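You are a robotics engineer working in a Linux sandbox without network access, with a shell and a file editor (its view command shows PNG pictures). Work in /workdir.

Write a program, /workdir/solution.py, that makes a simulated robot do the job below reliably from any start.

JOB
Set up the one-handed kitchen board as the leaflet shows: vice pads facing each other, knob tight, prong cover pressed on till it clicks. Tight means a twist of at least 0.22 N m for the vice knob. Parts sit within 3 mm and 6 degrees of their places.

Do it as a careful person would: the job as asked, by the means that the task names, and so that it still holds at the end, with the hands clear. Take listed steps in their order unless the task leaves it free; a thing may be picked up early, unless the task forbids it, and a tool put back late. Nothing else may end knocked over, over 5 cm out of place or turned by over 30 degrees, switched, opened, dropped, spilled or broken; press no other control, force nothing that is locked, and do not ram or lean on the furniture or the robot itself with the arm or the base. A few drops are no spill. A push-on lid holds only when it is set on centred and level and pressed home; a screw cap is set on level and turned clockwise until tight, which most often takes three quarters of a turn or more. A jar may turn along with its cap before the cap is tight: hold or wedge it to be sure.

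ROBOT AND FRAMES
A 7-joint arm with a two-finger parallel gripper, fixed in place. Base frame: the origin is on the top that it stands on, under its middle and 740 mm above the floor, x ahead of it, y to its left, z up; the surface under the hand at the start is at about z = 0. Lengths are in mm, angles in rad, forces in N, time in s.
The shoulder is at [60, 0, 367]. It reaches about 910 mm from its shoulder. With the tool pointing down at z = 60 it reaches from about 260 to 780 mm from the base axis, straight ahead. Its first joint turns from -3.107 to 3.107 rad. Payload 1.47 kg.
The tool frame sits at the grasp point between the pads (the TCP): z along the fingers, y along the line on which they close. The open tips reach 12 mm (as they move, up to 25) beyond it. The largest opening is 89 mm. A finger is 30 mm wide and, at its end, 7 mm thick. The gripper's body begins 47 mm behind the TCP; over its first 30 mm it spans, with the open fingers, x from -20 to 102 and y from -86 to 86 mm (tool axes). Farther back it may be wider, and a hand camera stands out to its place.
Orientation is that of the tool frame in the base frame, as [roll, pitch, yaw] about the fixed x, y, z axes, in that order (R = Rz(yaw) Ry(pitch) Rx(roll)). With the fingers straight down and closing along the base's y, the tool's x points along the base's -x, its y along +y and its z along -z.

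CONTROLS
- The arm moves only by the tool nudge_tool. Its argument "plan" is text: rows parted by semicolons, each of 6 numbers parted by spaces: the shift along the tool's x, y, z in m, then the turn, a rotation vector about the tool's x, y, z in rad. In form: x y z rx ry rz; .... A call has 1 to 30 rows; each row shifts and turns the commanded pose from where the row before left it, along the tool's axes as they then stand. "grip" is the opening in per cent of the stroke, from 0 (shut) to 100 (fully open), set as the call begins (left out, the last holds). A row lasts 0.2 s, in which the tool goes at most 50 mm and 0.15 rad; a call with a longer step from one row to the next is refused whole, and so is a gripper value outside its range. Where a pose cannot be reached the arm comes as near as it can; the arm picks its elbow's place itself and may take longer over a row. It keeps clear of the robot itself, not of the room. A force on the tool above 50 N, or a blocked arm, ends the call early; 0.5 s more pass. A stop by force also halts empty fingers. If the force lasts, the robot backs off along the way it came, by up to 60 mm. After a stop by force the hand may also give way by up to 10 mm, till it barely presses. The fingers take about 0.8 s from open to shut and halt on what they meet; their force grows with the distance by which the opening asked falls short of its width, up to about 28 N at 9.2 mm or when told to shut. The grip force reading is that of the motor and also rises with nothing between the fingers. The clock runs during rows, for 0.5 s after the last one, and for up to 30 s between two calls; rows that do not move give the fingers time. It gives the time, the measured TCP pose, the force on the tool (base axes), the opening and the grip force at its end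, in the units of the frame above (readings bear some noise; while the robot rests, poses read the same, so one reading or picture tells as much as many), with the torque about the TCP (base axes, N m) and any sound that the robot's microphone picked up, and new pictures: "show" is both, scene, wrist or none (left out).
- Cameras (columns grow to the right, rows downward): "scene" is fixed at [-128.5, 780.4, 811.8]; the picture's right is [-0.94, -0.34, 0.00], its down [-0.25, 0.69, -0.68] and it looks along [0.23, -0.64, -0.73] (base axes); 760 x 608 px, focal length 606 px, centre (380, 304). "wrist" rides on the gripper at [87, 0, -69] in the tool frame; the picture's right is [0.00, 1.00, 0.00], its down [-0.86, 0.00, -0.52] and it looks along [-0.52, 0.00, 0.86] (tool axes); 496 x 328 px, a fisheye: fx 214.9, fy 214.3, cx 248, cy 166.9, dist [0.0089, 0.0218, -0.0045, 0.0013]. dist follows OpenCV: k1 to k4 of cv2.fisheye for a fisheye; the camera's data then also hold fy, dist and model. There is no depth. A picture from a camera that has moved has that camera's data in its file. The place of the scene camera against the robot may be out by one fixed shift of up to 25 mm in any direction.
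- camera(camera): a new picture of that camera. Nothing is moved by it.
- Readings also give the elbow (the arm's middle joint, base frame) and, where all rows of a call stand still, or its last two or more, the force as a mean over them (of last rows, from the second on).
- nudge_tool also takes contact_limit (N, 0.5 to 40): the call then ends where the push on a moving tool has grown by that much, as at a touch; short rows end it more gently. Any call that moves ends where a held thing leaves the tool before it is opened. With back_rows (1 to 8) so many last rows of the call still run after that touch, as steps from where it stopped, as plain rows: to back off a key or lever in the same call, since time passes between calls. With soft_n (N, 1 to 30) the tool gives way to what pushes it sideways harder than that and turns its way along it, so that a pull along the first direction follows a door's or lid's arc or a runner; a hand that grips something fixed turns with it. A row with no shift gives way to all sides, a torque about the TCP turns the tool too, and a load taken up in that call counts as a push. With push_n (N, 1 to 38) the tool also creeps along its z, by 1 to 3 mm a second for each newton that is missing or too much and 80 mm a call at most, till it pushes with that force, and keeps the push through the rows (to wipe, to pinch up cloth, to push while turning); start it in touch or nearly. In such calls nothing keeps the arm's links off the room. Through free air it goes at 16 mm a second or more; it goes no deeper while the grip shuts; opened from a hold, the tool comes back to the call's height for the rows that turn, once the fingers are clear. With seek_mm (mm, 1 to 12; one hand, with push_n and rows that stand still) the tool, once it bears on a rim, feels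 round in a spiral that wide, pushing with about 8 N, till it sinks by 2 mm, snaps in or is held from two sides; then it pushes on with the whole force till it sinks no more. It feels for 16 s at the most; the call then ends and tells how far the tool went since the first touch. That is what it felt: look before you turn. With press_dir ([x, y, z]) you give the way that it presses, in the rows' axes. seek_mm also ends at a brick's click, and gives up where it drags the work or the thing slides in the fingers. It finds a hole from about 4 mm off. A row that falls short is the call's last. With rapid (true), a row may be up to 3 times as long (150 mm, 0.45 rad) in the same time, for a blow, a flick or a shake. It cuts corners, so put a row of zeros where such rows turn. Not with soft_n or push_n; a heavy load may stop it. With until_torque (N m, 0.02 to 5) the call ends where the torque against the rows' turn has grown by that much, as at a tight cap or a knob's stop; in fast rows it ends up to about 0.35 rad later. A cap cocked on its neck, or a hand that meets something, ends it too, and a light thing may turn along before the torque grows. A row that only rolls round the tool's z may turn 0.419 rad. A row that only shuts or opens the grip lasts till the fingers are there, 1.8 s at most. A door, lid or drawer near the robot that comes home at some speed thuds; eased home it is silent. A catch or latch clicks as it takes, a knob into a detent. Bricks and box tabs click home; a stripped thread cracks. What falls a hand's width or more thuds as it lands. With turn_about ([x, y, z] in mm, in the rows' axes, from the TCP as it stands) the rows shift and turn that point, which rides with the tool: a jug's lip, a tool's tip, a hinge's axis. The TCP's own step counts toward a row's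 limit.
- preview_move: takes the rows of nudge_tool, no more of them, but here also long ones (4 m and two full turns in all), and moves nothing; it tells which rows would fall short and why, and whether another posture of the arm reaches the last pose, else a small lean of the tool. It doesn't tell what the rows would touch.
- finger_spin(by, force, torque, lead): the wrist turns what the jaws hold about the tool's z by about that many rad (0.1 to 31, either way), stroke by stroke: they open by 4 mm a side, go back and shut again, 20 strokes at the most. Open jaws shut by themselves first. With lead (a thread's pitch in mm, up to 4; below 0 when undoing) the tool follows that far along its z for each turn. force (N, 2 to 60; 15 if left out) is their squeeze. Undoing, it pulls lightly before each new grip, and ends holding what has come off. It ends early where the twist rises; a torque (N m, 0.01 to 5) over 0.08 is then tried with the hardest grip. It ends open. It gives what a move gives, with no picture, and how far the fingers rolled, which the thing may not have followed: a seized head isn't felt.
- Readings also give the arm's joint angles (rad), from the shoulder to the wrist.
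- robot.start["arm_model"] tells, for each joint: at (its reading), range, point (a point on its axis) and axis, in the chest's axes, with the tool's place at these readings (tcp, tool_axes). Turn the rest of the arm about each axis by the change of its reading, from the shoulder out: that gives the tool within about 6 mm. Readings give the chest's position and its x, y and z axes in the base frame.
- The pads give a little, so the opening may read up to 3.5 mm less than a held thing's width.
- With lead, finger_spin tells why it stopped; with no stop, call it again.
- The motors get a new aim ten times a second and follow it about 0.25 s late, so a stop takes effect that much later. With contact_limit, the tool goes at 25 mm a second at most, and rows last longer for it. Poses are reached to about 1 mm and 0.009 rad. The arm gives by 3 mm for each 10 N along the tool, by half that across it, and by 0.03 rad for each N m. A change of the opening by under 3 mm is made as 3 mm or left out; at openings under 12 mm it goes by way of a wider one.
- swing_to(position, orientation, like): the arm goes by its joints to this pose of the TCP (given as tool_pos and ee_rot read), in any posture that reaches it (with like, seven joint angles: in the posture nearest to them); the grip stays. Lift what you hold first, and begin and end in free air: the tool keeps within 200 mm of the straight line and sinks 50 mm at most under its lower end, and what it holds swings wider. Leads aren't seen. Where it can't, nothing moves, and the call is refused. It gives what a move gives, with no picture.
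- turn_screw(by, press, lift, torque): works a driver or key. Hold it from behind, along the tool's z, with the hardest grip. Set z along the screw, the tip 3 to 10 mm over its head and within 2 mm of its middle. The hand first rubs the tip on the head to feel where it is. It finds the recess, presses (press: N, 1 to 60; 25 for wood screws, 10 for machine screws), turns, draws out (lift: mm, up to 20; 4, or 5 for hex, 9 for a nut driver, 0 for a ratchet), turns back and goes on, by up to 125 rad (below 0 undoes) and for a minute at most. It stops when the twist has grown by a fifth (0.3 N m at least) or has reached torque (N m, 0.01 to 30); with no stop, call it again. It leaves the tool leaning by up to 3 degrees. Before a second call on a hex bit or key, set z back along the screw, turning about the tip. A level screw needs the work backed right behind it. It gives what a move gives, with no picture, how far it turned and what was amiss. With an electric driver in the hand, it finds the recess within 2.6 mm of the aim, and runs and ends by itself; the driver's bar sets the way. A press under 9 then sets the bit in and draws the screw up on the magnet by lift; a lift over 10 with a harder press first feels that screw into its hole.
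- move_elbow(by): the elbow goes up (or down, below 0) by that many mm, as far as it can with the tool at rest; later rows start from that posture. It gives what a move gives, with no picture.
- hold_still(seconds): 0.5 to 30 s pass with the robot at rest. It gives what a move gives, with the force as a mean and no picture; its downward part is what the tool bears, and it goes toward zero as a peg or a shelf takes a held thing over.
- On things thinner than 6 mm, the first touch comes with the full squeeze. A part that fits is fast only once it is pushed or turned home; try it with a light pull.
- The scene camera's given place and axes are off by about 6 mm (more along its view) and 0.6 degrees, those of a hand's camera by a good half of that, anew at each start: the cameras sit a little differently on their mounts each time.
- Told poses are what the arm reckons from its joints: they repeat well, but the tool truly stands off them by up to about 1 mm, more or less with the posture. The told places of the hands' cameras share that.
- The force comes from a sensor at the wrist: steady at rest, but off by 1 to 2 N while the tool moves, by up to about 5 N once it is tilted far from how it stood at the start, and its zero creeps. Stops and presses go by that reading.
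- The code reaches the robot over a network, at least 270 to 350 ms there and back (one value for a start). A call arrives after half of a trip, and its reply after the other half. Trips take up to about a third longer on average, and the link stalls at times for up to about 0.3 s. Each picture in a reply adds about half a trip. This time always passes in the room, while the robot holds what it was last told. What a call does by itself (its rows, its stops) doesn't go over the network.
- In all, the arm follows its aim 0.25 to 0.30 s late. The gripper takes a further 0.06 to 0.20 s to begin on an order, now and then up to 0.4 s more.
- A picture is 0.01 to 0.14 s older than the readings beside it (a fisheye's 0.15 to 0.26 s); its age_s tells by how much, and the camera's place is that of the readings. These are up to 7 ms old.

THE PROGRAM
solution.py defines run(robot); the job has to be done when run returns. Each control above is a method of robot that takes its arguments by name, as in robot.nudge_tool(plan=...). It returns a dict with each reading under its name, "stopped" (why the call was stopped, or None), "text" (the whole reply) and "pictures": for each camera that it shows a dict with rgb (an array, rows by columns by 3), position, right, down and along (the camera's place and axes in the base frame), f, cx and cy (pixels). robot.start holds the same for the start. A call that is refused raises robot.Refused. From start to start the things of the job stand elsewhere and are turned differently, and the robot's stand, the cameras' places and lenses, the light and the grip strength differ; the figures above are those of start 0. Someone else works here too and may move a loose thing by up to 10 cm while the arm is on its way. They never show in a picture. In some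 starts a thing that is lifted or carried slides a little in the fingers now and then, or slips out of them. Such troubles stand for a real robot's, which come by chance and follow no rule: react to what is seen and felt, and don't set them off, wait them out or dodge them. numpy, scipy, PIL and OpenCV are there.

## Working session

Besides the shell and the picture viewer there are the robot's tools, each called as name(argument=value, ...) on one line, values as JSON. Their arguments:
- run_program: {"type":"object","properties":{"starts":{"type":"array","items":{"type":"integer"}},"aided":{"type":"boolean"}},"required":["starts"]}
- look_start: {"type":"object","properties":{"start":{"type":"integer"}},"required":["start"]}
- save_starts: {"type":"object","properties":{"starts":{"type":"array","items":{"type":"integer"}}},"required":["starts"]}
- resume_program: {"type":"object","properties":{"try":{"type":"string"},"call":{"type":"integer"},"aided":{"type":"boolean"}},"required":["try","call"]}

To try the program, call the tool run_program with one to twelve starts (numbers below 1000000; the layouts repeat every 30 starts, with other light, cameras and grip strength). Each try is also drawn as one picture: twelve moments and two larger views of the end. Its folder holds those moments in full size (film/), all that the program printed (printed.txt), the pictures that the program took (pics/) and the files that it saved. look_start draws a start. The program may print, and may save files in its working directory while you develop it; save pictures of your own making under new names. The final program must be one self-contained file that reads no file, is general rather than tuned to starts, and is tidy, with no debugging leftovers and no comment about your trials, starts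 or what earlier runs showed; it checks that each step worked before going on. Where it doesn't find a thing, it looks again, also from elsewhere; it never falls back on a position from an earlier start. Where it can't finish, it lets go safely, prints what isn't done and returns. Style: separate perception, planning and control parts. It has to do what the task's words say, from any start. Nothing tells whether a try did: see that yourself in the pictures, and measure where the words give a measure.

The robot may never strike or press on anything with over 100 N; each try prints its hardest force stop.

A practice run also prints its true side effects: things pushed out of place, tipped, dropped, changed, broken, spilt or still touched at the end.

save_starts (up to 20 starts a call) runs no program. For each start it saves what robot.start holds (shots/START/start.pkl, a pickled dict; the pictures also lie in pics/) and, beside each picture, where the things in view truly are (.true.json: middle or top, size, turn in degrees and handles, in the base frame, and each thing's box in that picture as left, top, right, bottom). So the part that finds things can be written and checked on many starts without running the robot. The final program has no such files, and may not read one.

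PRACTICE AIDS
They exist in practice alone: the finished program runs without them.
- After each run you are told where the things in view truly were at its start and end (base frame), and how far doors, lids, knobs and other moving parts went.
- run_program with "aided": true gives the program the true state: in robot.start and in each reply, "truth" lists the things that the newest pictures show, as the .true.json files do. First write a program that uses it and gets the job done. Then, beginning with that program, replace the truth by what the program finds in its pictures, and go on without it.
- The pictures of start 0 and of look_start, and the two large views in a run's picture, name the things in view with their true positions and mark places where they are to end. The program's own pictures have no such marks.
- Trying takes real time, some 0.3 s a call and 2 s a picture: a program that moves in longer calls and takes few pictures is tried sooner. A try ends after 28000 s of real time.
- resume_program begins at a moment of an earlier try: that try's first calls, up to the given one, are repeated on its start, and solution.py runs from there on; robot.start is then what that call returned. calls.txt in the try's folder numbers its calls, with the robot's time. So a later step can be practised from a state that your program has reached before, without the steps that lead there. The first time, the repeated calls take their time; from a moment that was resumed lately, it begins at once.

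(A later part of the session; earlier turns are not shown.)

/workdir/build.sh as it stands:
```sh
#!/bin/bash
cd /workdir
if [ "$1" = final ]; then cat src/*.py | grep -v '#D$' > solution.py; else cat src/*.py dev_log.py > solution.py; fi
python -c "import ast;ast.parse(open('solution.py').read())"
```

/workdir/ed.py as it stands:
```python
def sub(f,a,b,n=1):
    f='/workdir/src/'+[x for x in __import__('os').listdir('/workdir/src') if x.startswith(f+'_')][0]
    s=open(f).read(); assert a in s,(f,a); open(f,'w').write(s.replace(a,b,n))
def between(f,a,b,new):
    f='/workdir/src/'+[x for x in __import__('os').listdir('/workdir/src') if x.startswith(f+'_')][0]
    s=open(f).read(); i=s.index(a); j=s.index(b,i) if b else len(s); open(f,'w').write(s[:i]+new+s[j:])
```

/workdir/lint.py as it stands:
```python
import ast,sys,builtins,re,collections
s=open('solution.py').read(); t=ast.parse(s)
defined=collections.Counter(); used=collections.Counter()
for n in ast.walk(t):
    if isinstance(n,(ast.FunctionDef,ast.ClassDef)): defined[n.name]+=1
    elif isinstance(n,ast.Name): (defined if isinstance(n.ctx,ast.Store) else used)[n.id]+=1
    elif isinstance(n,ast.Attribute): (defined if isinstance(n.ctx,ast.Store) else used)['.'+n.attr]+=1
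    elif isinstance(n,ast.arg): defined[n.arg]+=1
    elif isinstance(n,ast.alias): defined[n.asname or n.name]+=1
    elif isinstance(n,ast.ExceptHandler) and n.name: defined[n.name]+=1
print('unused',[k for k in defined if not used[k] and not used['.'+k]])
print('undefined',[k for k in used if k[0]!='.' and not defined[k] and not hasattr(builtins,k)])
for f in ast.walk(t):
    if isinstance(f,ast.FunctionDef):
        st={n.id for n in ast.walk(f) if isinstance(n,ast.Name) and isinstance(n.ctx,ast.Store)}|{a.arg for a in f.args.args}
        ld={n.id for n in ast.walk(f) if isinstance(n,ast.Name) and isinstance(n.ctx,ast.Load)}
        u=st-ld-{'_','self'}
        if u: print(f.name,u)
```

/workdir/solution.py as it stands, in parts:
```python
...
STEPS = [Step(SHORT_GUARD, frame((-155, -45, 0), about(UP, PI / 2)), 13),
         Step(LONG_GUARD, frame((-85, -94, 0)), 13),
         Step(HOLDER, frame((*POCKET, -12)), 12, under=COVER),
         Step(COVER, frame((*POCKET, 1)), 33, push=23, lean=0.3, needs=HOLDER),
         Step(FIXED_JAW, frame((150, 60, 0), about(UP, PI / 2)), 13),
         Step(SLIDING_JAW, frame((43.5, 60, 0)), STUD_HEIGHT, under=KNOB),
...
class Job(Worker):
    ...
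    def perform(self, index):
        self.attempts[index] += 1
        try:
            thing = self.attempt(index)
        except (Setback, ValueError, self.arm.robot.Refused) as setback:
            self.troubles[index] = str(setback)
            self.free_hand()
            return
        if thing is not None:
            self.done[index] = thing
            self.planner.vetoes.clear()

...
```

```bash
cd /workdir; sed -n 1,40p solution.py; cat src/e_world.py
```

```text
"""Set up the one-handed kitchen board as its leaflet shows.

Lengths are in mm and angles in rad; a pose is a 4 x 4 matrix in the base frame.
The file runs from geometry and models over perception and planning to control.
"""
import contextlib
import functools
import itertools
from collections import namedtuple

import cv2
import numpy as np
from scipy.spatial import ConvexHull
from scipy.spatial.transform import Rotation

# =============================================================================
# Geometry
# =============================================================================

PI = np.pi
EX, EY, UP = np.eye(3)


def unit(v):
    v = np.asarray(v, float)
    return v / np.maximum(np.linalg.norm(v, axis=-1, keepdims=True), 1e-12)


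def rot(vector):
    """Rotation matrices for rotation vectors."""
    vector = np.asarray(vector, float)
    return Rotation.from_rotvec(vector.reshape(-1, 3)).as_matrix().reshape(vector.shape + (3,))


def rotvec(matrix):
    return Rotation.from_matrix(matrix.reshape(-1, 3, 3)).as_rotvec().reshape(matrix.shape[:-1])


def about(axis, angle):
    """Rotation matrices about one axis, for any array of angles."""
# =============================================================================
# Perception: what lies where
# =============================================================================

# How far a pose may be off along and about x, y and z.
FLAT = np.array([20, 20, 0.3, 0.002, 0.002, 0.3])      # lying level on its support
LOOSE = np.array([20, 20, 4, 0.1, 0.1, 0.3])           # lying a little tilted
ASKEW = np.array([10, 10, 10, 0.3, 0.3, 0.3])          # lying in any way
SEATED = np.array([2, 2, 3, 0.03, 0.03, 0.03])         # in its seat on the board
HELD = np.array([0.1, 0.3, 0.1, 0.003, 0.002, 0.003])  # fast in the fingers; y is the closing axis
SLID = np.array([0.3, 0.3, 2, 0.003, 0.018, 0.003])    # slid along z between the pads
TRACKED = np.array([5, 5, 0.3, 0.001, 0.001, 0.02])    # the board since it was last seen
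CROSS = np.array([(0, 0, 0), (1, 0, 0), (-1, 0, 0), (0, 1, 0), (0, -1, 0)])


class Thing:
    """A part or a block. Once it is fitted, seat is its pose on the board."""

    def __init__(self, kind, pose, quality=0.0, agreement=0.0, pixels=0.0):
        self.kind, self.pose, self.seat = kind, pose, None
        self.quality, self.agreement, self.pixels = quality, agreement, pixels

    @property
    def solids(self):
        return placed(self.kind.solids, self.pose)

    @property
    def middle(self):
        return self.kind.middle(self.pose)

    @property
    def belief(self):
        return self.quality + self.agreement if self.pixels > 40 else 0.0

    @property
    def lowest(self):
        return self.pose[2, 3] - self.kind.reach(-self.pose[2, :3])


def nearest_views(views, point, count, occluders=()):
    """The views that show a point best."""
    around = point + 15 * CROSS
    merit = np.array([view.sees(around, occluders).mean() * view.scale(point) for view in views])
    return [views[k] for k in np.argsort(-merit)[:count] if merit[k] > 0]


def likeliest(things):
    """The thing that fits best and explains most."""
    most = max(1.0, *(abs(thing.agreement) * thing.pixels for thing in things))
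    weight = 0.4 if things[0].kind is KNOB else 1.0
    return max(things, key=lambda thing: thing.quality + weight * thing.agreement * thing.pixels / most)


def gather(places, radius):
    """Means of the groups of places that lie close together, the largest group first."""
    places, groups = np.array(places).reshape(-1, 3), []
    while len(places):
        near = np.linalg.norm(places[:, None] - places, axis=-1) < radius
        group = near[near.sum(1).argmax()]
        groups.append(places[group].mean(0))
        places = places[~group]
    return groups


class World:
    """The board, the leaflet and the loose things as they were last seen."""

    def __init__(self):
        self.calibration = Calibration()
        self.board = self.leaflet = self.last_lost = None
        self.things = []

    def of_kind(self, kind):
        return [thing for thing in self.things if thing.kind is kind]

    def loose(self, kind):
        return [thing for thing in self.of_kind(kind) if thing.seat is None]

    def missing(self):
        return [kind for kind, count in KIT.items() if len(self.of_kind(kind)) < count]

    def backdrop(self):
        leaflet = [] if self.leaflet is None else placed(LEAFLET_BODY, self.leaflet)
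        return leaflet + [WALL.moved(self.board)]

    def solids(self, without=(), slab=True):
        """Everything that stands in the hand's way."""
        things = [s for thing in self.things if thing not in without for s in thing.solids]
        return things + placed(BOARD_BODY[not slab:], self.board) + self.backdrop()

    def occluders(self, without=()):
        things = [s for thing in self.things if thing not in without for s in thing.solids if s.colour != 'air']
        return things + self.backdrop()

    def support(self, places):
        """The height of the table, board or block under places."""
        height = np.zeros(places.shape[:-1])
        blocks = [thing.solids[0] for thing in self.things if not thing.kind.grips]
        for solid in blocks + [BOARD_BODY[0].moved(self.board)]:
            over = solid.distance(places * (1, 1, 0) + solid.pose[2, 3] * UP) < 0
            height = np.where(over, solid.reach(UP), height)
        return height

    def in_work_area(self, places):
        return WORK_AREA.moved(self.board).distance(places) < 0

    def sits_in(self, thing, step):
        """Whether a part is in a step's seat, or part of the way into it."""
        miss = offset(thing.pose, self.board @ step.seat @ thing.kind.alike)
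        return thing.kind is step.kind and (np.abs(miss) < (5, 5, step.entry - 1, 0.3, 0.3, 0.14)).all(-1).any()

    def shut_in(self, step):
        """Whether the part that goes on top of a step's part lies over it."""
        seat = self.board @ step.seat
        return any(np.linalg.norm((thing.pose - seat)[:2, 3]) < 35 for thing in self.of_kind(step.under))

    def set_board(self, pose):
        self.board = pose
        for thing in self.things:
            if thing.seat is not None:
                thing.pose = pose @ thing.seat

    # ---- board and leaflet

    def find_board(self, views):
        """Search the views for a white rectangle of the board's size with the board's holes."""
        rng = np.random.default_rng(2)
        centre = np.array([250, 0, BOARD_TOP])
        matcher = Matcher(BOARD_OUTLINE, views, centre, [], span=2000)
        n = 2500
        radius, bearing = rng.uniform(130, 650, n), rng.uniform(-2.2, 1.7, n)
        poses = frame(np.stack([60 + radius * np.cos(bearing), radius * np.sin(bearing), np.full(n, BOARD_TOP)], 1),
                      about(UP, rng.uniform(0, PI, n)))
        scores, best = matcher.scores(poses), (0.0, None)
        for _ in range(4):
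            top = poses[scores.argmax()]
            group = np.linalg.norm(poses[:, :3, 3] - top[:3, 3], axis=1) < 110
            pose = matcher.search(poses[None, group], np.array([25, 25, 0, 0, 0, 0.2]), rounds=7)[0][0]
            scores[group] = -np.inf
            near = nearest_views(views, pose[:3, 3], 5)
            for turned in pose @ frame(axes=about(UP, [0, PI])) if near else ():
                fitted, quality = fit_edges(BOARD_MARKS, turned, FLAT, near, reaches=(8, 5, 3, 2))
                best = max(best, (quality, fitted), key=lambda entry: entry[0])
            if best[0] > 0.7:
                break
        if best[0] > 0.5:
            self.set_board(best[1])
        return best[0] > 0.5

    def balance_colours(self, views):
        """Set the camera's colour gains so that the board is white."""
        spots = carry(self.board, np.array([(x, y, 0.0) for x in (-120, -50, 0, 90) for y in (-30, 10, 95)]))
        colours = np.concatenate([sample(v.rgb, v.project(spots[v.sees(spots)])) for v in views])
        white = np.median(colours / colours.mean(1, keepdims=True), 0)
        self.calibration.gains = (self.calibration.gains / white).astype(np.float32)
        for view in views:
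            view.develop()

    def track_board(self, views, held=()):
        """Fit the board anew to close views; False where it is not found near its last place."""
        occluders = [s for s in self.occluders() + list(held) if s.colour != 'air']
        for reaches in ((4, 2, 1.5), (14, 10, 6, 3, 2, 1.5)):
            pose, quality = fit_edges(BOARD_MARKS, self.board, TRACKED, views, occluders, reaches)
            edges = [Edges(placed(BOARD_MARKS, pose), view, occluders, 2) for view in views]
            holes = np.concatenate([e.close[e.colours == 'hole'] for e in edges])
            log('board', round(quality, 2), len(holes), round(holes.sum() / max(len(holes), 1), 2), offset(pose, self.board))  #D
            if quality > 0.55 and holes.sum() >= 0.45 * len(holes):
                self.set_board(pose)
                return True
        return False

    def find_leaflet(self, views):
        """Search behind the board for the leaflet's lower edge and sides."""
        rng = np.random.default_rng(3)
        guess = self.board @ frame((0, 150, -BOARD_TOP)) if self.leaflet is None else self.leaflet
        views = nearest_views(views, guess[:3, 3], 6)
        matcher = Matcher(LEAFLET_OUTLINE, views, guess[:3, 3], [BOARD_SLAB.moved(self.board)], span=450)
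        steps = rng.uniform(-1, 1, (400, 3)) * (130, 60, 0.2)
        poses = guess @ frame(steps * (1, 1, 0), about(UP, steps[:, 2]))
        pose = matcher.search(poses[None], np.array([15, 15, 0, 0, 0, 0.04]), rounds=6)[0][0]
        found = matcher.agreement(pose)[0] > 0.3
        if found or self.leaflet is None:
            self.leaflet = pose if found else guess
        return found

    # ---- loose things

    def colour_spots(self, colour, views):
        """Places in the work area at which the views show blobs of a colour that no known thing explains."""
        known = [s.grown(4) for s in self.occluders() if s.colour == colour]
        largest = max(kind.radius for kind in KIT if kind.colour == colour)
        places = []
        for view in views:
            mask = view.tint(colour) > 0
            mask[mask] = first_hit(known, view.eye, view.rays(np.argwhere(mask)[:, ::-1]))[1] < 0
            _, _, stats, centroids = cv2.connectedComponentsWithStats(mask.astype(np.uint8))
            pixels, areas = centroids[1:], stats[1:, cv2.CC_STAT_AREA]
            spots = view.onto_level(pixels, 20.0)
            spots = view.onto_level(pixels, 20.0 + self.support(spots))
            areas = areas / view.scale(spots) ** 2
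            sized = (areas > largest ** 2 / 25) & (areas < 4 * largest ** 2)
            places += list(spots[sized & view.sees(spots, self.backdrop(), 4) & self.in_work_area(spots)])
        return gather(places, 0.6 * largest)

    def dark_spots(self, views, count=5):
        """The places that look most like a round grey thing, darker than the table and than what is next to it."""
        x, y = np.meshgrid(spread(WORK_AREA.half[0], 4), spread(WORK_AREA.half[1], 4))
        places = carry(self.board @ WORK_AREA.pose, np.stack([x.ravel(), y.ravel(), 0 * x.ravel()], 1))
        places[:, 2] = self.support(places) + 22
        known, pocket = self.occluders(), BOARD_MARKS[-1].moved(shifted(self.board, 22 * UP))
        places = places[clearance(known + STAND + [pocket], places, 20) > 12]
        ring = about(UP, np.arange(12) * PI / 6)[:, :, 0]
        total, weight = np.zeros(len(places)), np.full(len(places), 0.1)
        for view in views:
            seen = np.nonzero(view.inside(view.project(places), 8) & (view.scale(places) > 0.27))[0]
            seen = seen[view.sees(places[seen], known, 6)]
            grey = np.where(view.chroma > 0.1, 0, np.log(view.value + 0.03)).astype(np.float32)
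            middle, *rim, beside = (sample(grey, view.project(places[seen, None] + r * ring))
                                    for r in (0, 12, 15, 18, 26))
            table = np.median(np.r_[middle[places[seen, 2] < BOARD_TOP, 0], -1])
            contrast = np.sort(np.minimum(beside, table) - np.minimum.reduce(rim), 1)[:, 1:9]
            dark = sample(view.value, view.project(places[seen])) < 0.5 * np.percentile(view.value, 97)
            total[seen] += np.where(dark, np.minimum(contrast, 0.4).mean(1), -0.2) * view.scale(places[seen]) ** 2
            weight[seen] += view.scale(places[seen]) ** 2
        merit, spots = total / weight, []
        while len(spots) < count and merit.max() > 0.02:
            spots.append(places[merit.argmax()])
            merit[np.linalg.norm(places - spots[-1], axis=1) < 35] = 0
        return spots

    def judge(self, kind, pose, tight, loose, views, without=()):
        """A thing fitted to the views from a pose, with the measures of how well it explains them."""
        occluders = self.occluders(without) + [BOARD_SLAB.moved(self.board)]
        pose, quality = fit_part(kind, pose, tight, loose, views, occluders)
        return Thing(kind, pose, quality, *Matcher(kind, views, kind.middle(pose), occluders).agreement(pose))

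    def at_rest(self, kinds, place, views, occluders):
        """The likeliest things that lie on the table, the board or a block at a place."""
        ring = 2.2 * about(UP, spread(PI, PI / 4))[:, 0]
        guesses, things = [], []
        for kind in kinds:
            size = 0.3 * max(kind.radius, 30)
            around = np.concatenate([CROSS, ring]) if kind.grips else CROSS
            for height in np.unique(self.support(place + 12 * CROSS).round()) if kind.grips else [0.0]:
                matcher = Matcher(kind, views, np.r_[place[:2], height + 18], occluders)
                for rank, up in enumerate(kind.rests):
                    turning = not (kind.round and abs(up[2]) > 0.99)
                    headings = (np.arange(24) * PI / 12).reshape(4, 6, 1) if turning else np.zeros((1, 1, 1))
                    poses = kind.resting(up, np.r_[place[:2], height] + size * around, headings)
                    scatter = np.array([0.7 * size, 0.7 * size, 0, 0, 0, 0.15 * turning])
                    found = matcher.search(poses.reshape(len(headings), -1, 4, 4), scatter, rounds=4, keep=2)
                    guesses += [(score * 0.98 ** rank, rank, matcher, pose, scatter) for pose, score in zip(*found)]
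        for _, rank, matcher, pose, scatter in sorted(guesses, key=lambda guess: -guess[0])[:6]:
            kind, body = matcher.shape, matcher.shape.solids[0].pose
            pose = matcher.search(pose[None, None], scatter * 0.35, keep=2)[0][0]
            pose, quality = fit_part(kind, pose, FLAT, None if kind.round else LOOSE, views, occluders)
            twin = nudged(pose @ body, np.r_[0, 0, 0, PI * UP]) @ inverse(body)
            pose = max([pose, twin], key=lambda candidate: matcher.agreement(candidate)[0])
            things.append(Thing(kind, pose, quality - 0.03 * rank, *matcher.agreement(pose)))
        return things

    def by_outline(self, kind, place, views, occluders):
        """The things at rest near a place whose outlines fit best. Shade misleads a search for black by colour."""
        places = np.concatenate([place + 7 * CROSS, place + 15 * CROSS[1:]])
        places[:, 2] = self.support(places)
        poses = np.concatenate([kind.resting(up, places[:, None], kind.headings(up, PI / 6)).reshape(-1, 4, 4)
                                for up in kind.rests])
        rough = [fit_part(kind, pose, FLAT, None, views, occluders, reaches=(6, 3, 2)) for pose in poses]
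        return [self.judge(kind, pose, FLAT, None, views) for pose, _ in sorted(rough, key=lambda fit: -fit[1])[:5]]

    def askew(self, kind, place, views, occluders):
        """The likeliest poses of a part that has come to lie on a rim or on another thing, as things."""
        matcher = Matcher(kind, views, place, occluders)
        rolls = about(UP, np.zeros(1) if kind.round else spread(PI, PI / 4))
        axes = np.array([swing_onto(UP, up) for up in sphere_directions(12)])[:, None] @ rolls
        poses, scores = matcher.search(frame(place - axes @ kind.centre, axes), ASKEW * 0.7, rounds=6, keep=3)
        rough = [fit_part(kind, pose, ASKEW, None, views, occluders) for pose in poses[np.argsort(-scores)[:8]]]
        return [self.judge(kind, pose, ASKEW, None, views) for pose, _ in sorted(rough, key=lambda fit: -fit[1])[:3]]

    def doubt(self, things, by, occluders):
        """The things with their quality lowered by some amount, and more so for those that float or sink in."""
        for thing in things:
            points = carry(thing.pose, thing.kind.cloud)
            points = points[POCKET_HOLLOW.moved(self.board).distance(points) > 0]
            if not any(self.sits_in(thing, step) for step in STEPS):
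                gap = clearance(occluders + [TABLE], points, 12).min()
                thing.quality -= np.clip(0.04 * (gap - 2.5), 0, 0.3) + np.clip(0.12 * (-gap - 2.5), 0, 0.8)
            thing.quality -= by
        log('  ', *['%s up%s q%.2f a%.2f p%d |' % (t.kind.name[:7], t.pose[2, :3].round(1), t.quality, t.agreement, t.pixels) for t in things], level=1)  #D
        return things

    def identify(self, kinds, place, views, hint=None):
        """The thing, of one of the kinds and lying in any way, that best explains the views at a place."""
        occluders = self.occluders() + [BOARD_SLAB.moved(self.board)]
        views = nearest_views(views, place, 4, occluders)
        if not views:
            return Thing(kinds[0], frame(place))
        things = [] if hint is None else [self.judge(hint.kind, hint.pose, FLAT, LOOSE, views)]
        for step in STEPS:
            seat = self.board @ step.seat
            if step.kind in kinds and np.linalg.norm((step.kind.middle(seat) - place)[:2]) < 20:
                things.append(self.judge(step.kind, seat, SEATED, ASKEW, views))
        resting = self.at_rest(kinds, place, views, occluders)
        best = likeliest(self.doubt(things, 0.1, occluders) + self.doubt(resting, 0, occluders))
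        for search, by in [(self.by_outline, 0)] * (best.kind is KNOB) + [(self.askew, 0.12)]:
            if best.kind.grips and best.quality < 0.55 and best.agreement > 0.15 and views[0].scale(place) > 0.65:
                best = likeliest([best] + self.doubt(search(best.kind, best.middle, views, occluders), by, occluders))
        return best

    def admit(self, thing):
        """Take in a newly seen thing. Where the kit has no more of its kind, one of them has been moved here."""
        points, others = carry(thing.pose, thing.kind.points), self.occluders()
        inside = clearance(others, points, 2) < 0
        shared = clearance([s for s in others if s.colour == thing.kind.colour], points, 4) < 3
        # The shade under the stand's plate is as black as the knob; there the outline has to tell.
        shaded = thing.kind is KNOB and PLATE.distance(thing.middle * (1, 1, 0) + PLATE.pose[2, 3] * UP) < 25
        if thing.belief < (1.1 if shaded else 0.85) or inside.mean() > 0.15 or shared.mean() > 0.25:
            return
        if thing.kind not in self.missing():
            moves = {old: np.linalg.norm(old.middle - thing.middle) for old in self.loose(thing.kind)}
            if thing.belief < 1.45 or thing.pixels < 500 or min(moves.values(), default=np.inf) > 160:
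                return
            self.things.remove(min(moves, key=moves.get))
        self.things.append(thing)
        log('admit', thing.kind.name, thing.middle.round(1), thing.pose[2, :3].round(2), 'q%.2f a%.2f p%d' % (thing.quality, thing.agreement, thing.pixels))  #D

    def detect(self, views):
        """Add the things that the views show and that no known thing explains."""
        for colour in dict.fromkeys(kind.colour for kind in KIT):
            kinds = [kind for kind in self.missing() if kind.colour == colour]
            if colour == 'black':
                spots = self.dark_spots(views) + [KNOB.middle(self.board @ STEPS[STEP_OF[KNOB]].seat)] if kinds else []
            else:
                spots = self.colour_spots(colour, views)[:6 if kinds else 1]
            kinds = kinds or [kind for kind in KIT if kind.colour == colour and self.loose(kind)]
            found = [self.identify(kinds, spot, views) for spot in spots if kinds]
            for thing in sorted(found, key=lambda thing: -thing.belief):
                self.admit(thing)

    def review(self, views, doubted=None):
        """Refit the loose things that close views show, forget those that are gone, and add new ones.

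        A doubted thing is identified from scratch.
        """
        for thing in [thing for thing in self.things if thing.seat is None and thing is not doubted]:
            points, occluders = carry(thing.pose, thing.kind.points[::5]), self.occluders([thing])
            seen = [v for v in views if v.scale(thing.middle) > 0.6 and v.sees(points, occluders).mean() > 0.7]
            if seen:
                fresh = self.judge(thing.kind, thing.pose, FLAT, None, seen, [thing])
                if fresh.belief < 0.6:
                    log('forget', thing.kind.name, thing.middle.round(), 'q%.2f a%.2f p%d' % (fresh.quality, fresh.agreement, fresh.pixels))  #D
                    self.things.remove(thing)
                elif fresh.belief > 1.3 and len(seen) > 1:
                    thing.pose = fresh.pose
        if doubted is not None:
            self.things.remove(doubted)
            self.admit(self.identify([doubted.kind], doubted.middle, views, doubted))
        self.detect(views)

    def fit_held(self, kind, in_hand, view, down):
        """A held part's pose in the hand, and how well the view agrees with it (below 0: not at all).

        The pose stays as it was unless the view clearly shows a slide. A slide runs between the pads, mostly
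        downwards; down is the direction that this had in the hand when the part was last seen.
        """
        start, closing, occluders = view.tool @ in_hand, view.tool[:3, 1], self.occluders()
        if kind is PEG:
            # The grip squashes its rubber sides, so only its ends tell where it is.
            occluders += [box((-60, 60), side * (view.opening / 2 - np.array([2, -2])), (-30, 90)).moved(view.tool)
                          for side in (-1, 1)]
        downs = np.array([view.tool[:3, :3] @ down, -UP])
        downs = unit(downs - np.outer(downs @ closing, closing))
        along = unit(downs.sum(0))
        axes = np.stack([np.cross(closing, along), closing, along], 1)
        sigma = SLID + (0.3 * np.linalg.norm(downs[0] - downs[1]), 0, 0, 0, 0, 0)
        pose, quality = start, fit_part(kind, start, HELD, None, [view], occluders, axes)[1]
        least = quality + 0.15
        log('      still q%.2f' % quality, level=1)  #D
        for slide in (0, 5, 10) if least < 1 else ():
            other, fit = fit_part(kind, shifted(start, slide * along), sigma, None, [view], occluders, axes)
            log('      slid q%.2f' % fit, offset(other, start) @ np.kron(np.eye(2), axes), level=1)  #D
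            if fit > least:
                pose, quality, least = other, fit, fit + 0.05
        if np.linalg.norm(carry(pose, kind.cloud) - carry(start, kind.cloud), axis=1).max() < 1.7:
            pose = start
        agreement = Matcher(kind, [view], kind.middle(pose), [], 80).agreement(pose)[0]
        return inverse(view.tool) @ pose, max(agreement, quality - 0.65)

    def misfit(self, thing, step, views):
        """The part as the views show it near a step's seat, and its shift and turn from there in the seat's axes."""
        seat = self.board @ step.seat
        start = min(seat @ thing.kind.alike, key=lambda pose: np.linalg.norm(offset(pose, thing.pose)[3:]))
        seen = self.judge(thing.kind, start, SEATED, LOOSE * (1, 1, 3, 1, 1, 1), views, [thing])
        miss = offset(seen.pose, start) @ np.kron(np.eye(2), seat[:3, :3])
        miss[:3] = (seen.middle - thing.kind.middle(start)) @ seat[:3, :3]
        return seen, miss * (1, 1, 1, 1, 1, not thing.kind.round)
```

```bash
cd /workdir; python - <<'E'
from ed import *
sub('j',"""            self.troubles[index] = str(setback)
""","""            print('Setback with the %s: %s.' % (STEPS[index].kind.name, setback))
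            self.troubles[index] = str(setback)
""")
E
./build.sh final; python lint.py; awk 'length>120' solution.py; grep -n "log(\|#D\|watch\|open(" solution.py; rm -rf src_044; cp -r src src_044; cp solution.py final_044.py
```

```text
unused ['_']
undefined []
606:        contrast = np.log((self.value + 0.03) / (ground + 0.03))
782:    chroma = np.log(cv2.GaussianBlur(view.chroma, (0, 0), 0.6) + 0.03)
1020:            grey = np.where(view.chroma > 0.1, 0, np.log(view.value + 0.03)).astype(np.float32)
1412:    # A part that points end-on at the camera cannot be watched in the hand.
```

run_program(starts=[66,67,68,69,70,71,72,73,74,75,76,77])

```text
start 66: the program ran to its end; ended at 1287 s after 677 calls; force stops 0; side effects: none; picture: runs/044_start66/film.png
truly, at the start (base frame, mm): long bread guard middle [616.0, -425.0, 17.0], turned -56.0 degrees; short bread guard middle [689.0, -79.0, 17.0], turned -99.0 degrees; prong holder middle [734.0, -368.0, 23.0], turned 173.0 degrees; fixed vice jaw middle [826.0, -210.0, 10.0], turned 65.0 degrees; sliding vice jaw middle [4.0, -373.0, 17.0], turned -48.0 degrees; jar peg middle [-9.0, -272.0, 27.0], turned -105.0 degrees; jar peg middle [61.0, -279.0, 27.0], turned 7.0 degrees; jar peg middle [-94.0, -298.0, 27.0], turned -62.0 degrees; prong cover middle [444.0, -92.0, 19.0], turned -122.0 degrees; vice knob middle [-130.0, -239.0, 14.0], turned -57.0 degrees; leaflet middle [299.0, -537.0, 133.0], turned 176.0 degrees; one-handed kitchen board middle [290.0, -290.0, 26.0], turned 180.0 degrees; parts block middle [5.0, -215.0, 10.0], turned 180.0 degrees
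truly, at the end (base frame, mm): long bread guard middle [375.0, -196.0, 32.0], turned 0.0 degrees; short bread guard middle [445.0, -246.0, 32.0], turned -90.0 degrees; fixed vice jaw middle [141.0, -350.0, 39.0], turned 90.0 degrees; sliding vice jaw middle [246.0, -350.0, 45.0], turned -180.0 degrees; jar peg middle [174.0, -243.0, 41.0], turned -58.0 degrees; jar peg middle [243.0, -283.0, 41.0], turned -158.0 degrees; jar peg middle [243.0, -204.0, 41.0], turned 42.0 degrees; prong cover middle [384.0, -345.0, 48.0], turned -152.0 degrees; vice knob middle [270.0, -350.0, 53.0], turned 152.0 degrees; one-handed kitchen board middle [290.0, -290.0, 26.0], turned 180.0 degrees; leaflet middle [299.0, -537.0, 133.0], turned 176.0 degrees; parts block middle [5.0, -215.0, 10.0], turned 180.0 degrees; parts block middle [590.0, -265.0, 10.0], turned 180.0 degrees
Setback with the jar peg: the part slipped out.
The board is set up.

start 67: the program ran to its end; ended at 1416 s after 701 calls; force stops 0; side effects: none; picture: runs/044_start67/film.png
truly, at the start (base frame, mm): long bread guard middle [136.0, 461.0, 17.0], turned -71.0 degrees; short bread guard middle [50.0, 293.0, 17.0], turned 45.0 degrees; prong holder middle [184.0, 575.0, 23.0], turned 80.0 degrees; fixed vice jaw middle [431.0, 369.0, 10.0], turned -33.0 degrees; sliding vice jaw middle [437.0, -272.0, 17.0], turned -65.0 degrees; jar peg middle [237.0, -395.0, 27.0], turned -103.0 degrees; jar peg middle [324.0, -396.0, 27.0], turned 4.0 degrees; jar peg middle [141.0, -239.0, 27.0], turned -24.0 degrees; prong cover middle [367.0, 459.0, 19.0], turned -82.0 degrees; vice knob middle [302.0, -212.0, 14.0], turned -34.0 degrees; leaflet middle [532.0, 37.0, 133.0],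 turned -92.0 degrees; one-handed kitchen board middle [290.0, 40.0, 26.0], turned -90.0 degrees
truly, at the end (base frame, mm): long bread guard middle [209.0, 130.0, 32.0], turned -93.0 degrees; short bread guard middle [262.0, 198.0, 32.0], turned 177.0 degrees; fixed vice jaw middle [351.0, -111.0, 39.0], turned 177.0 degrees; sliding vice jaw middle [356.0, -7.0, 45.0], turned -93.0 degrees; jar peg middle [210.0, -2.0, 41.0], turned -17.0 degrees; jar peg middle [289.0, -6.0, 41.0], turned 62.0 degrees; jar peg middle [245.0, -73.0, 41.0], turned 31.0 degrees; prong cover middle [359.0, 133.0, 48.0], turned 112.0 degrees; vice knob middle [357.0, 17.0, 53.0], turned 157.0 degrees; one-handed kitchen board middle [299.0, 41.0, 26.0], turned -93.0 degrees; parts block middle [215.0, -245.0, 10.0], turned -90.0 degrees; leaflet middle [532.0, 37.0, 133.0], turned -92.0 degrees
Setback with the short bread guard: the part slipped out.
The board is set up.

start 68: the program ran to its end; ended at 1226 s after 641 calls; force stops 0; side effects: none; picture: runs/044_start68/film.png
truly, at the start (base frame, mm): long bread guard middle [446.0, 393.0, 17.0], turned -127.0 degrees; short bread guard middle [267.0, 561.0, 17.0], turned -46.0 degrees; prong holder middle [99.0, 397.0, 23.0], turned 53.0 degrees; fixed vice jaw middle [218.0, 473.0, 10.0], turned -89.0 degrees; sliding vice jaw middle [432.0, -253.0, 17.0], turned -85.0 degrees; jar peg middle [298.0, -324.0, 27.0], turned 140.0 degrees; jar peg middle [375.0, -413.0, 27.0], turned -125.0 degrees; jar peg middle [311.0, -198.0, 27.0], turned -75.0 degrees; prong cover middle [396.0, 509.0, 19.0], turned -15.0 degrees; vice knob middle [342.0, -257.0, 14.0], turned -45.0 degrees; leaflet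 middle [569.0, 40.0, 133.0], turned -90.0 degrees; one-handed kitchen board middle [290.0, 40.0, 26.0], turned -90.0 degrees; parts block middle [265.0, 340.0, 10.0], turned -90.0 degrees
truly, at the end (base frame, mm): long bread guard middle [208.0, 132.0, 32.0], turned -93.0 degrees; short bread guard middle [260.0, 199.0, 32.0], turned 177.0 degrees; fixed vice jaw middle [350.0, -109.0, 39.0], turned 177.0 degrees; sliding vice jaw middle [355.0, -3.0, 45.0], turned -93.0 degrees; jar peg middle [244.0, -72.0, 41.0], turned -177.0 degrees; jar peg middle [208.0, -1.0, 41.0], turned -38.0 degrees; jar peg middle [288.0, -5.0, 41.0], turned -47.0 degrees; prong cover middle [357.0, 133.0, 48.0], turned -21.0 degrees; vice knob middle [356.0, 19.0, 53.0], turned 161.0 degrees; one-handed kitchen board middle [297.0, 42.0, 26.0], turned -93.0 degrees; parts block middle [215.0, -245.0, 10.0], turned -90.0 degrees; leaflet middle [569.0, 40.0, 133.0], turned -90.0 degrees
The board is set up.

start 69: the program ran to its end; ended at 1232 s after 624 calls; force stops 0; side effects: none; picture: runs/044_start69/film.png
truly, at the start (base frame, mm): long bread guard middle [87.0, 393.0, 20.0], turned -21.0 degrees; short bread guard middle [474.0, 440.0, 17.0], turned 72.0 degrees; prong holder middle [94.0, 681.0, 23.0], turned 1.0 degrees; fixed vice jaw middle [321.0, 439.0, 10.0], turned -95.0 degrees; sliding vice jaw middle [371.0, -248.0, 17.0], turned 99.0 degrees; jar peg middle [284.0, -341.0, 27.0], turned -109.0 degrees; jar peg middle [243.0, -211.0, 27.0], turned -134.0 degrees; jar peg middle [109.0, -246.0, 27.0], turned -40.0 degrees; prong cover middle [264.0, 606.0, 19.0], turned -54.0 degrees; vice knob middle [269.0, -280.0,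 14.0], turned 180.0 degrees; parts block middle [208.0, 431.0, 10.0], turned -83.0 degrees
truly, at the end (base frame, mm): long bread guard middle [176.0, 239.0, 32.0], turned 84.0 degrees; short bread guard middle [232.0, 303.0, 32.0], turned -6.0 degrees; fixed vice jaw middle [302.0, -11.0, 39.0], turned 174.0 degrees; sliding vice jaw middle [315.0, 95.0, 45.0], turned -96.0 degrees; jar peg middle [168.0, 106.0, 41.0], turned -24.0 degrees; jar peg middle [247.0, 98.0, 41.0], turned -95.0 degrees; jar peg middle [200.0, 34.0, 41.0], turned 29.0 degrees; prong cover middle [324.0, 232.0, 48.0], turned -91.0 degrees; vice knob middle [317.0, 117.0, 53.0], turned -8.0 degrees; one-handed kitchen board middle [259.0, 144.0, 26.0], turned -96.0 degrees; leaflet middle [506.0, 158.0, 133.0], turned -92.0 degrees; parts block middle [165.0, -145.0, 10.0], turned -90.0 degrees; parts block middle [208.0, 431.0, 10.0], turned -83.0 degrees
The board is set up.

start 70: the program ran to its end; ended at 1205 s after 614 calls; force stops 0; side effects: none; picture: runs/044_start70/film.png
truly, at the start (base frame, mm): long bread guard middle [375.0, 287.0, 17.0], turned 102.0 degrees; short bread guard middle [46.0, 247.0, 20.0], turned 9.0 degrees; prong holder middle [161.0, 451.0, 23.0], turned 77.0 degrees; fixed vice jaw middle [69.0, 430.0, 10.0], turned -164.0 degrees; sliding vice jaw middle [328.0, -204.0, 17.0], turned -90.0 degrees; jar peg middle [423.0, -171.0, 27.0], turned 9.0 degrees; jar peg middle [300.0, -329.0, 27.0], turned -133.0 degrees; jar peg middle [430.0, -246.0, 27.0], turned -52.0 degrees; prong cover middle [326.0, 505.0, 19.0], turned 121.0 degrees; vice knob middle [200.0, -374.0, 14.0], turned 122.0 degrees; leaflet middle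 [569.0, 40.0, 133.0], turned -90.0 degrees; parts block middle [215.0, -245.0, 10.0], turned -90.0 degrees; one-handed kitchen board middle [290.0, 40.0, 26.0], turned -90.0 degrees
truly, at the end (base frame, mm): long bread guard middle [209.0, 130.0, 32.0], turned 87.0 degrees; short bread guard middle [261.0, 198.0, 32.0], turned -3.0 degrees; fixed vice jaw middle [350.0, -111.0, 39.0], turned 177.0 degrees; sliding vice jaw middle [355.0, -7.0, 45.0], turned -93.0 degrees; jar peg middle [245.0, -73.0, 41.0], turned 21.0 degrees; jar peg middle [208.0, -2.0, 41.0], turned -46.0 degrees; jar peg middle [288.0, -6.0, 41.0], turned -25.0 degrees; prong cover middle [358.0, 132.0, 48.0], turned -137.0 degrees; vice knob middle [357.0, 17.0, 53.0], turned -180.0 degrees; one-handed kitchen board middle [298.0, 40.0, 26.0], turned -93.0 degrees; parts block middle [215.0, -245.0, 10.0], turned -90.0 degrees; leaflet middle [569.0, 40.0, 133.0], turned -90.0 degrees
The board is set up.

start 71: the program ran to its end; ended at 1201 s after 609 calls; force stops 0; side effects: none; picture: runs/044_start71/film.png
truly, at the start (base frame, mm): long bread guard middle [58.0, 284.0, 17.0], turned -89.0 degrees; short bread guard middle [330.0, 336.0, 17.0], turned -85.0 degrees; prong holder middle [478.0, 391.0, 23.0], turned -148.0 degrees; fixed vice jaw middle [65.0, 466.0, 10.0], turned -133.0 degrees; sliding vice jaw middle [337.0, -315.0, 17.0], turned -45.0 degrees; jar peg middle [225.0, -264.0, 27.0], turned -126.0 degrees; jar peg middle [15.0, -250.0, 27.0], turned -9.0 degrees; jar peg middle [225.0, -210.0, 27.0], turned 21.0 degrees; prong cover middle [386.0, 332.0, 19.0], turned 171.0 degrees; vice knob middle [389.0, -150.0, 14.0],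 turned 83.0 degrees; leaflet middle [519.0, 40.0, 133.0], turned -90.0 degrees; parts block middle [165.0, -245.0, 10.0], turned -90.0 degrees; one-handed kitchen board middle [240.0, 40.0, 26.0], turned -90.0 degrees
truly, at the end (base frame, mm): long bread guard middle [202.0, 148.0, 32.0], turned -101.0 degrees; short bread guard middle [264.0, 207.0, 32.0], turned -11.0 degrees; fixed vice jaw middle [306.0, -111.0, 39.0], turned 169.0 degrees; sliding vice jaw middle [327.0, -9.0, 45.0], turned -101.0 degrees; jar peg middle [260.0, 1.0, 41.0], turned -78.0 degrees; jar peg middle [182.0, 17.0, 41.0], turned 114.0 degrees; jar peg middle [208.0, -58.0, 41.0], turned 69.0 degrees; prong cover middle [349.0, 129.0, 48.0], turned -63.0 degrees; vice knob middle [332.0, 15.0, 53.0], turned 114.0 degrees; one-handed kitchen board middle [277.0, 46.0, 26.0], turned -102.0 degrees; parts block middle [165.0, -245.0, 10.0], turned -90.0 degrees; leaflet middle [519.0, 40.0, 133.0], turned -90.0 degrees
The board is set up.

start 72: the program ran to its end; ended at 1136 s after 596 calls; force stops 0; side effects: none; picture: runs/044_start72/film.png
truly, at the start (base frame, mm): long bread guard middle [537.0, 310.0, 17.0], turned 147.0 degrees; short bread guard middle [579.0, 24.0, 17.0], turned 148.0 degrees; prong holder middle [301.0, 215.0, 23.0], turned 21.0 degrees; fixed vice jaw middle [694.0, 242.0, 10.0], turned -94.0 degrees; sliding vice jaw middle [170.0, -346.0, 17.0], turned 165.0 degrees; jar peg middle [50.0, -176.0, 27.0], turned 52.0 degrees; jar peg middle [184.0, -226.0, 27.0], turned -148.0 degrees; jar peg middle [248.0, -453.0, 27.0], turned -16.0 degrees; prong cover middle [610.0, 351.0, 19.0], turned -169.0 degrees; vice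 knob middle [-71.0, -188.0, 14.0], turned 77.0 degrees; parts block middle [534.0, 159.0, 10.0], turned -135.0 degrees
truly, at the end (base frame, mm): long bread guard middle [333.0, 57.0, 32.0], turned 45.0 degrees; short bread guard middle [417.0, 71.0, 32.0], turned 135.0 degrees; fixed vice jaw middle [274.0, -217.0, 39.0], turned 135.0 degrees; sliding vice jaw middle [349.0, -143.0, 45.0], turned -135.0 degrees; jar peg middle [222.0, -119.0, 41.0], turned 96.0 degrees; jar peg middle [299.0, -98.0, 41.0], turned -103.0 degrees; jar peg middle [243.0, -41.0, 41.0], turned 44.0 degrees; prong cover middle [444.0, -42.0, 48.0], turned -124.0 degrees; vice knob middle [366.0, -127.0, 53.0], turned 132.0 degrees; one-handed kitchen board middle [338.0, -70.0, 26.0], turned -135.0 degrees; leaflet middle [606.0, -170.0, 133.0], turned -135.0 degrees; parts block middle [85.0, -219.0, 10.0], turned -135.0 degrees; parts block middle [534.0, 159.0, 10.0], turned -135.0 degrees
The board is set up.

start 73: the program ran to its end; ended at 1382 s after 705 calls; force stops 0; side effects: none; picture: runs/044_start73/film.png
truly, at the start (base frame, mm): long bread guard middle [216.0, 598.0, 17.0], turned 119.0 degrees; short bread guard middle [387.0, 384.0, 6.0], turned 116.0 degrees; prong holder middle [72.0, 267.0, 23.0], turned -63.0 degrees; fixed vice jaw middle [443.0, 486.0, 10.0], turned 56.0 degrees; sliding vice jaw middle [396.0, -218.0, 17.0], turned 83.0 degrees; jar peg middle [314.0, -111.0, 27.0], turned 29.0 degrees; jar peg middle [421.0, -130.0, 27.0], turned 97.0 degrees; prong cover middle [62.0, 485.0, 19.0], turned 24.0 degrees; vice knob middle [286.0, -213.0, 14.0], turned 2.0 degrees; parts block middle [287.0, 364.0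, 10.0], turned -86.0 degrees; leaflet middle [565.0, 61.0, 133.0], turned -90.0 degrees; one-handed kitchen board middle [290.0, 90.0, 26.0], turned -90.0 degrees
truly, at the end (base frame, mm): long bread guard middle [196.0, 175.0, 32.0], turned 90.0 degrees; short bread guard middle [245.0, 245.0, 32.0], turned 180.0 degrees; fixed vice jaw middle [350.0, -58.0, 39.0], turned -180.0 degrees; sliding vice jaw middle [350.0, 46.0, 45.0], turned -90.0 degrees; jar peg middle [243.0, -26.0, 41.0], turned 90.0 degrees; jar peg middle [203.0, 43.0, 41.0], turned -84.0 degrees; jar peg middle [283.0, 43.0, 41.0], turned 126.0 degrees; prong cover middle [345.0, 185.0, 48.0], turned 67.0 degrees; vice knob middle [350.0, 70.0, 53.0], turned 122.0 degrees; one-handed kitchen board middle [290.0, 90.0, 26.0], turned -90.0 degrees; leaflet middle [565.0, 61.0, 133.0], turned -90.0 degrees; parts block middle [215.0, -195.0, 10.0], turned -90.0 degrees; parts block middle [287.0, 364.0, 10.0], turned -86.0 degrees
Setback with the prong holder: the part slipped out.
Setback with the fixed vice jaw: something is in the way.
The board is set up.

start 74: the program ran to its end; ended at 1172 s after 579 calls; force stops 0; side effects: none; picture: runs/044_start74/film.png
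truly, at the start (base frame, mm): long bread guard middle [392.0, 412.0, 20.0], turned 154.0 degrees; short bread guard middle [159.0, 527.0, 17.0], turned 119.0 degrees; prong holder middle [406.0, 493.0, 23.0], turned -37.0 degrees; fixed vice jaw middle [35.0, 303.0, 10.0], turned -117.0 degrees; sliding vice jaw middle [317.0, -166.0, 17.0], turned -130.0 degrees; jar peg middle [50.0, -244.0, 27.0], turned -76.0 degrees; jar peg middle [431.0, -136.0, 27.0], turned 104.0 degrees; jar peg middle [290.0, -303.0, 27.0], turned 113.0 degrees; prong cover middle [342.0, 604.0, 19.0], turned 107.0 degrees; vice knob middle [478.0, -261.0, 14.0], turned -43.0 degrees; leaflet middle [541.0, 121.0, 133.0], turned -85.0 degrees; one-handed kitchen board middle [290.0, 90.0, 26.0], turned -90.0 degrees; parts block middle [215.0, -195.0, 10.0], turned -90.0 degrees
truly, at the end (base frame, mm): long bread guard middle [196.0, 175.0, 32.0], turned 90.0 degrees; short bread guard middle [246.0, 245.0, 32.0], turned 0.0 degrees; fixed vice jaw middle [348.0, -59.0, 39.0], turned 179.0 degrees; sliding vice jaw middle [349.0, 46.0, 45.0], turned -90.0 degrees; jar peg middle [202.0, 43.0, 41.0], turned 44.0 degrees; jar peg middle [242.0, -26.0, 41.0], turned 103.0 degrees; jar peg middle [282.0, 42.0, 41.0], turned -82.0 degrees; prong cover middle [345.0, 184.0, 48.0], turned -163.0 degrees; vice knob middle [349.0, 69.0, 53.0], turned 166.0 degrees; one-handed kitchen board middle [290.0, 89.0, 26.0], turned -90.0 degrees; leaflet middle [541.0, 121.0, 133.0], turned -85.0 degrees; parts block middle [215.0, -195.0, 10.0], turned -90.0 degrees; parts block middle [265.0, 390.0, 10.0], turned -90.0 degrees
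The board is set up.

start 75: the program ran to its end; ended at 1436 s after 707 calls; force stops 0; side effects: none; picture: runs/044_start75/film.png
truly, at the start (base frame, mm): long bread guard middle [152.0, 607.0, 17.0], turned 15.0 degrees; short bread guard middle [128.0, 429.0, 17.0], turned -64.0 degrees; prong holder middle [519.0, 579.0, 23.0], turned -38.0 degrees; fixed vice jaw middle [161.0, 711.0, 10.0], turned 163.0 degrees; sliding vice jaw middle [391.0, -61.0, 17.0], turned -99.0 degrees; jar peg middle [477.0, -162.0, 27.0], turned -12.0 degrees; jar peg middle [331.0, -166.0, 27.0], turned -120.0 degrees; prong cover middle [291.0, 637.0, 19.0], turned -149.0 degrees; vice knob middle [311.0, -42.0, 14.0], turned -88.0 degrees; one-handed kitchen board middle [290.0, 190.0, 26.0], turned -90.0 degrees; leaflet middle [564.0, 215.0, 133.0], turned -93.0 degrees; parts block middle [265.0, 490.0, 10.0], turned -90.0 degrees
truly, at the end (base frame, mm): long bread guard middle [197.0, 275.0, 32.0], turned 90.0 degrees; short bread guard middle [246.0, 345.0, 32.0], turned 180.0 degrees; fixed vice jaw middle [350.0, 41.0, 39.0], turned 180.0 degrees; sliding vice jaw middle [351.0, 145.0, 45.0], turned -90.0 degrees; jar peg middle [204.0, 143.0, 41.0], turned 48.0 degrees; jar peg middle [283.0, 142.0, 41.0], turned -60.0 degrees; jar peg middle [244.0, 73.0, 41.0], turned -75.0 degrees; prong cover middle [346.0, 285.0, 48.0], turned -149.0 degrees; vice knob middle [350.0, 169.0, 53.0], turned -164.0 degrees; one-handed kitchen board middle [290.0, 190.0, 26.0], turned -90.0 degrees; parts block middle [215.0, -95.0, 10.0], turned -90.0 degrees; leaflet middle [564.0, 215.0, 133.0], turned -93.0 degrees; parts block middle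 [265.0, 490.0, 10.0], turned -90.0 degrees
Setback with the fixed vice jaw: the fingers did not close on the part.
Setback with the jar peg: the part slipped out.
The board is set up.

start 76: the program ran to its end; ended at 1207 s after 623 calls; force stops 0; side effects: none; picture: runs/044_start76/film.png
truly, at the start (base frame, mm): long bread guard middle [109.0, 344.0, 20.0], turned 12.0 degrees; short bread guard middle [453.0, 422.0, 17.0], turned -57.0 degrees; prong holder middle [231.0, 530.0, 23.0], turned 50.0 degrees; fixed vice jaw middle [43.0, 467.0, 10.0], turned -163.0 degrees; sliding vice jaw middle [403.0, -262.0, 17.0], turned 143.0 degrees; jar peg middle [63.0, -273.0, 27.0], turned 169.0 degrees; jar peg middle [166.0, -457.0, 27.0], turned 161.0 degrees; jar peg middle [230.0, -361.0, 27.0], turned 0.0 degrees; prong cover middle [31.0, 241.0, 19.0], turned -63.0 degrees; vice knob middle [246.0, -190.0, 14.0], turned 81.0 degrees; parts block middle [241.0, 324.0, 10.0], turned -80.0 degrees; leaflet middle [480.0, 121.0, 133.0], turned -87.0 degrees; one-handed kitchen board middle [240.0, 40.0, 26.0], turned -90.0 degrees
truly, at the end (base frame, mm): long bread guard middle [188.0, 145.0, 32.0], turned 81.0 degrees; short bread guard middle [247.0, 207.0, 32.0], turned 171.0 degrees; fixed vice jaw middle [305.0, -109.0, 39.0], turned 172.0 degrees; sliding vice jaw middle [321.0, -5.0, 45.0], turned -99.0 degrees; jar peg middle [254.0, 2.0, 41.0], turned -110.0 degrees; jar peg middle [176.0, 14.0, 41.0], turned -102.0 degrees; jar peg middle [204.0, -60.0, 41.0], turned 52.0 degrees; prong cover middle [336.0, 133.0, 48.0], turned -71.0 degrees; vice knob middle [325.0, 19.0, 53.0], turned -76.0 degrees; one-handed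 kitchen board middle [268.0, 47.0, 26.0], turned -99.0 degrees; parts block middle [165.0, -245.0, 10.0], turned -90.0 degrees; leaflet middle [495.0, 117.0, 133.0], turned -90.0 degrees
The board is set up.

start 77: the program ran to its end; ended at 1251 s after 620 calls; force stops 0; side effects: none; picture: runs/044_start77/film.png
truly, at the start (base frame, mm): long bread guard middle [476.0, 382.0, 17.0], turned 62.0 degrees; short bread guard middle [806.0, 155.0, 17.0], turned 160.0 degrees; prong holder middle [788.0, 339.0, 23.0], turned 5.0 degrees; fixed vice jaw middle [623.0, 392.0, 10.0], turned -30.0 degrees; sliding vice jaw middle [65.0, -265.0, 17.0], turned 162.0 degrees; jar peg middle [200.0, 60.0, 27.0], turned -172.0 degrees; jar peg middle [176.0, -250.0, 27.0], turned 84.0 degrees; jar peg middle [369.0, -254.0, 27.0], turned -70.0 degrees; prong cover middle [657.0, 183.0, 19.0], turned 48.0 degrees; vice knob middle [350.0, -186.0, 14.0], turned 82.0 degrees; leaflet middle [615.0, -91.0, 133.0], turned -137.0 degrees; one-handed kitchen board middle [410.0, 71.0, 26.0], turned -135.0 degrees; parts block middle [156.0, -78.0, 10.0], turned -135.0 degrees
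truly, at the end (base frame, mm): long bread guard middle [404.0, 198.0, 32.0], turned 45.0 degrees; short bread guard middle [488.0, 212.0, 32.0], turned -45.0 degrees; fixed vice jaw middle [347.0, -77.0, 39.0], turned 135.0 degrees; sliding vice jaw middle [422.0, -2.0, 45.0], turned -135.0 degrees; jar peg middle [295.0, 22.0, 41.0], turned -157.0 degrees; jar peg middle [316.0, 99.0, 41.0], turned 144.0 degrees; jar peg middle [372.0, 42.0, 41.0], turned 35.0 degrees; prong cover middle [517.0, 99.0, 48.0], turned -87.0 degrees; vice knob middle [438.0, 14.0, 53.0], turned 95.0 degrees; one-handed kitchen board middle [410.0, 71.0, 26.0], turned -135.0 degrees; parts block middle [156.0, -78.0, 10.0], turned -135.0 degrees; leaflet middle [615.0, -91.0, 133.0], turned -137.0 degrees; parts block middle [581.0, 282.0, 10.0], turned -136.0 degrees
The board is set up.
```

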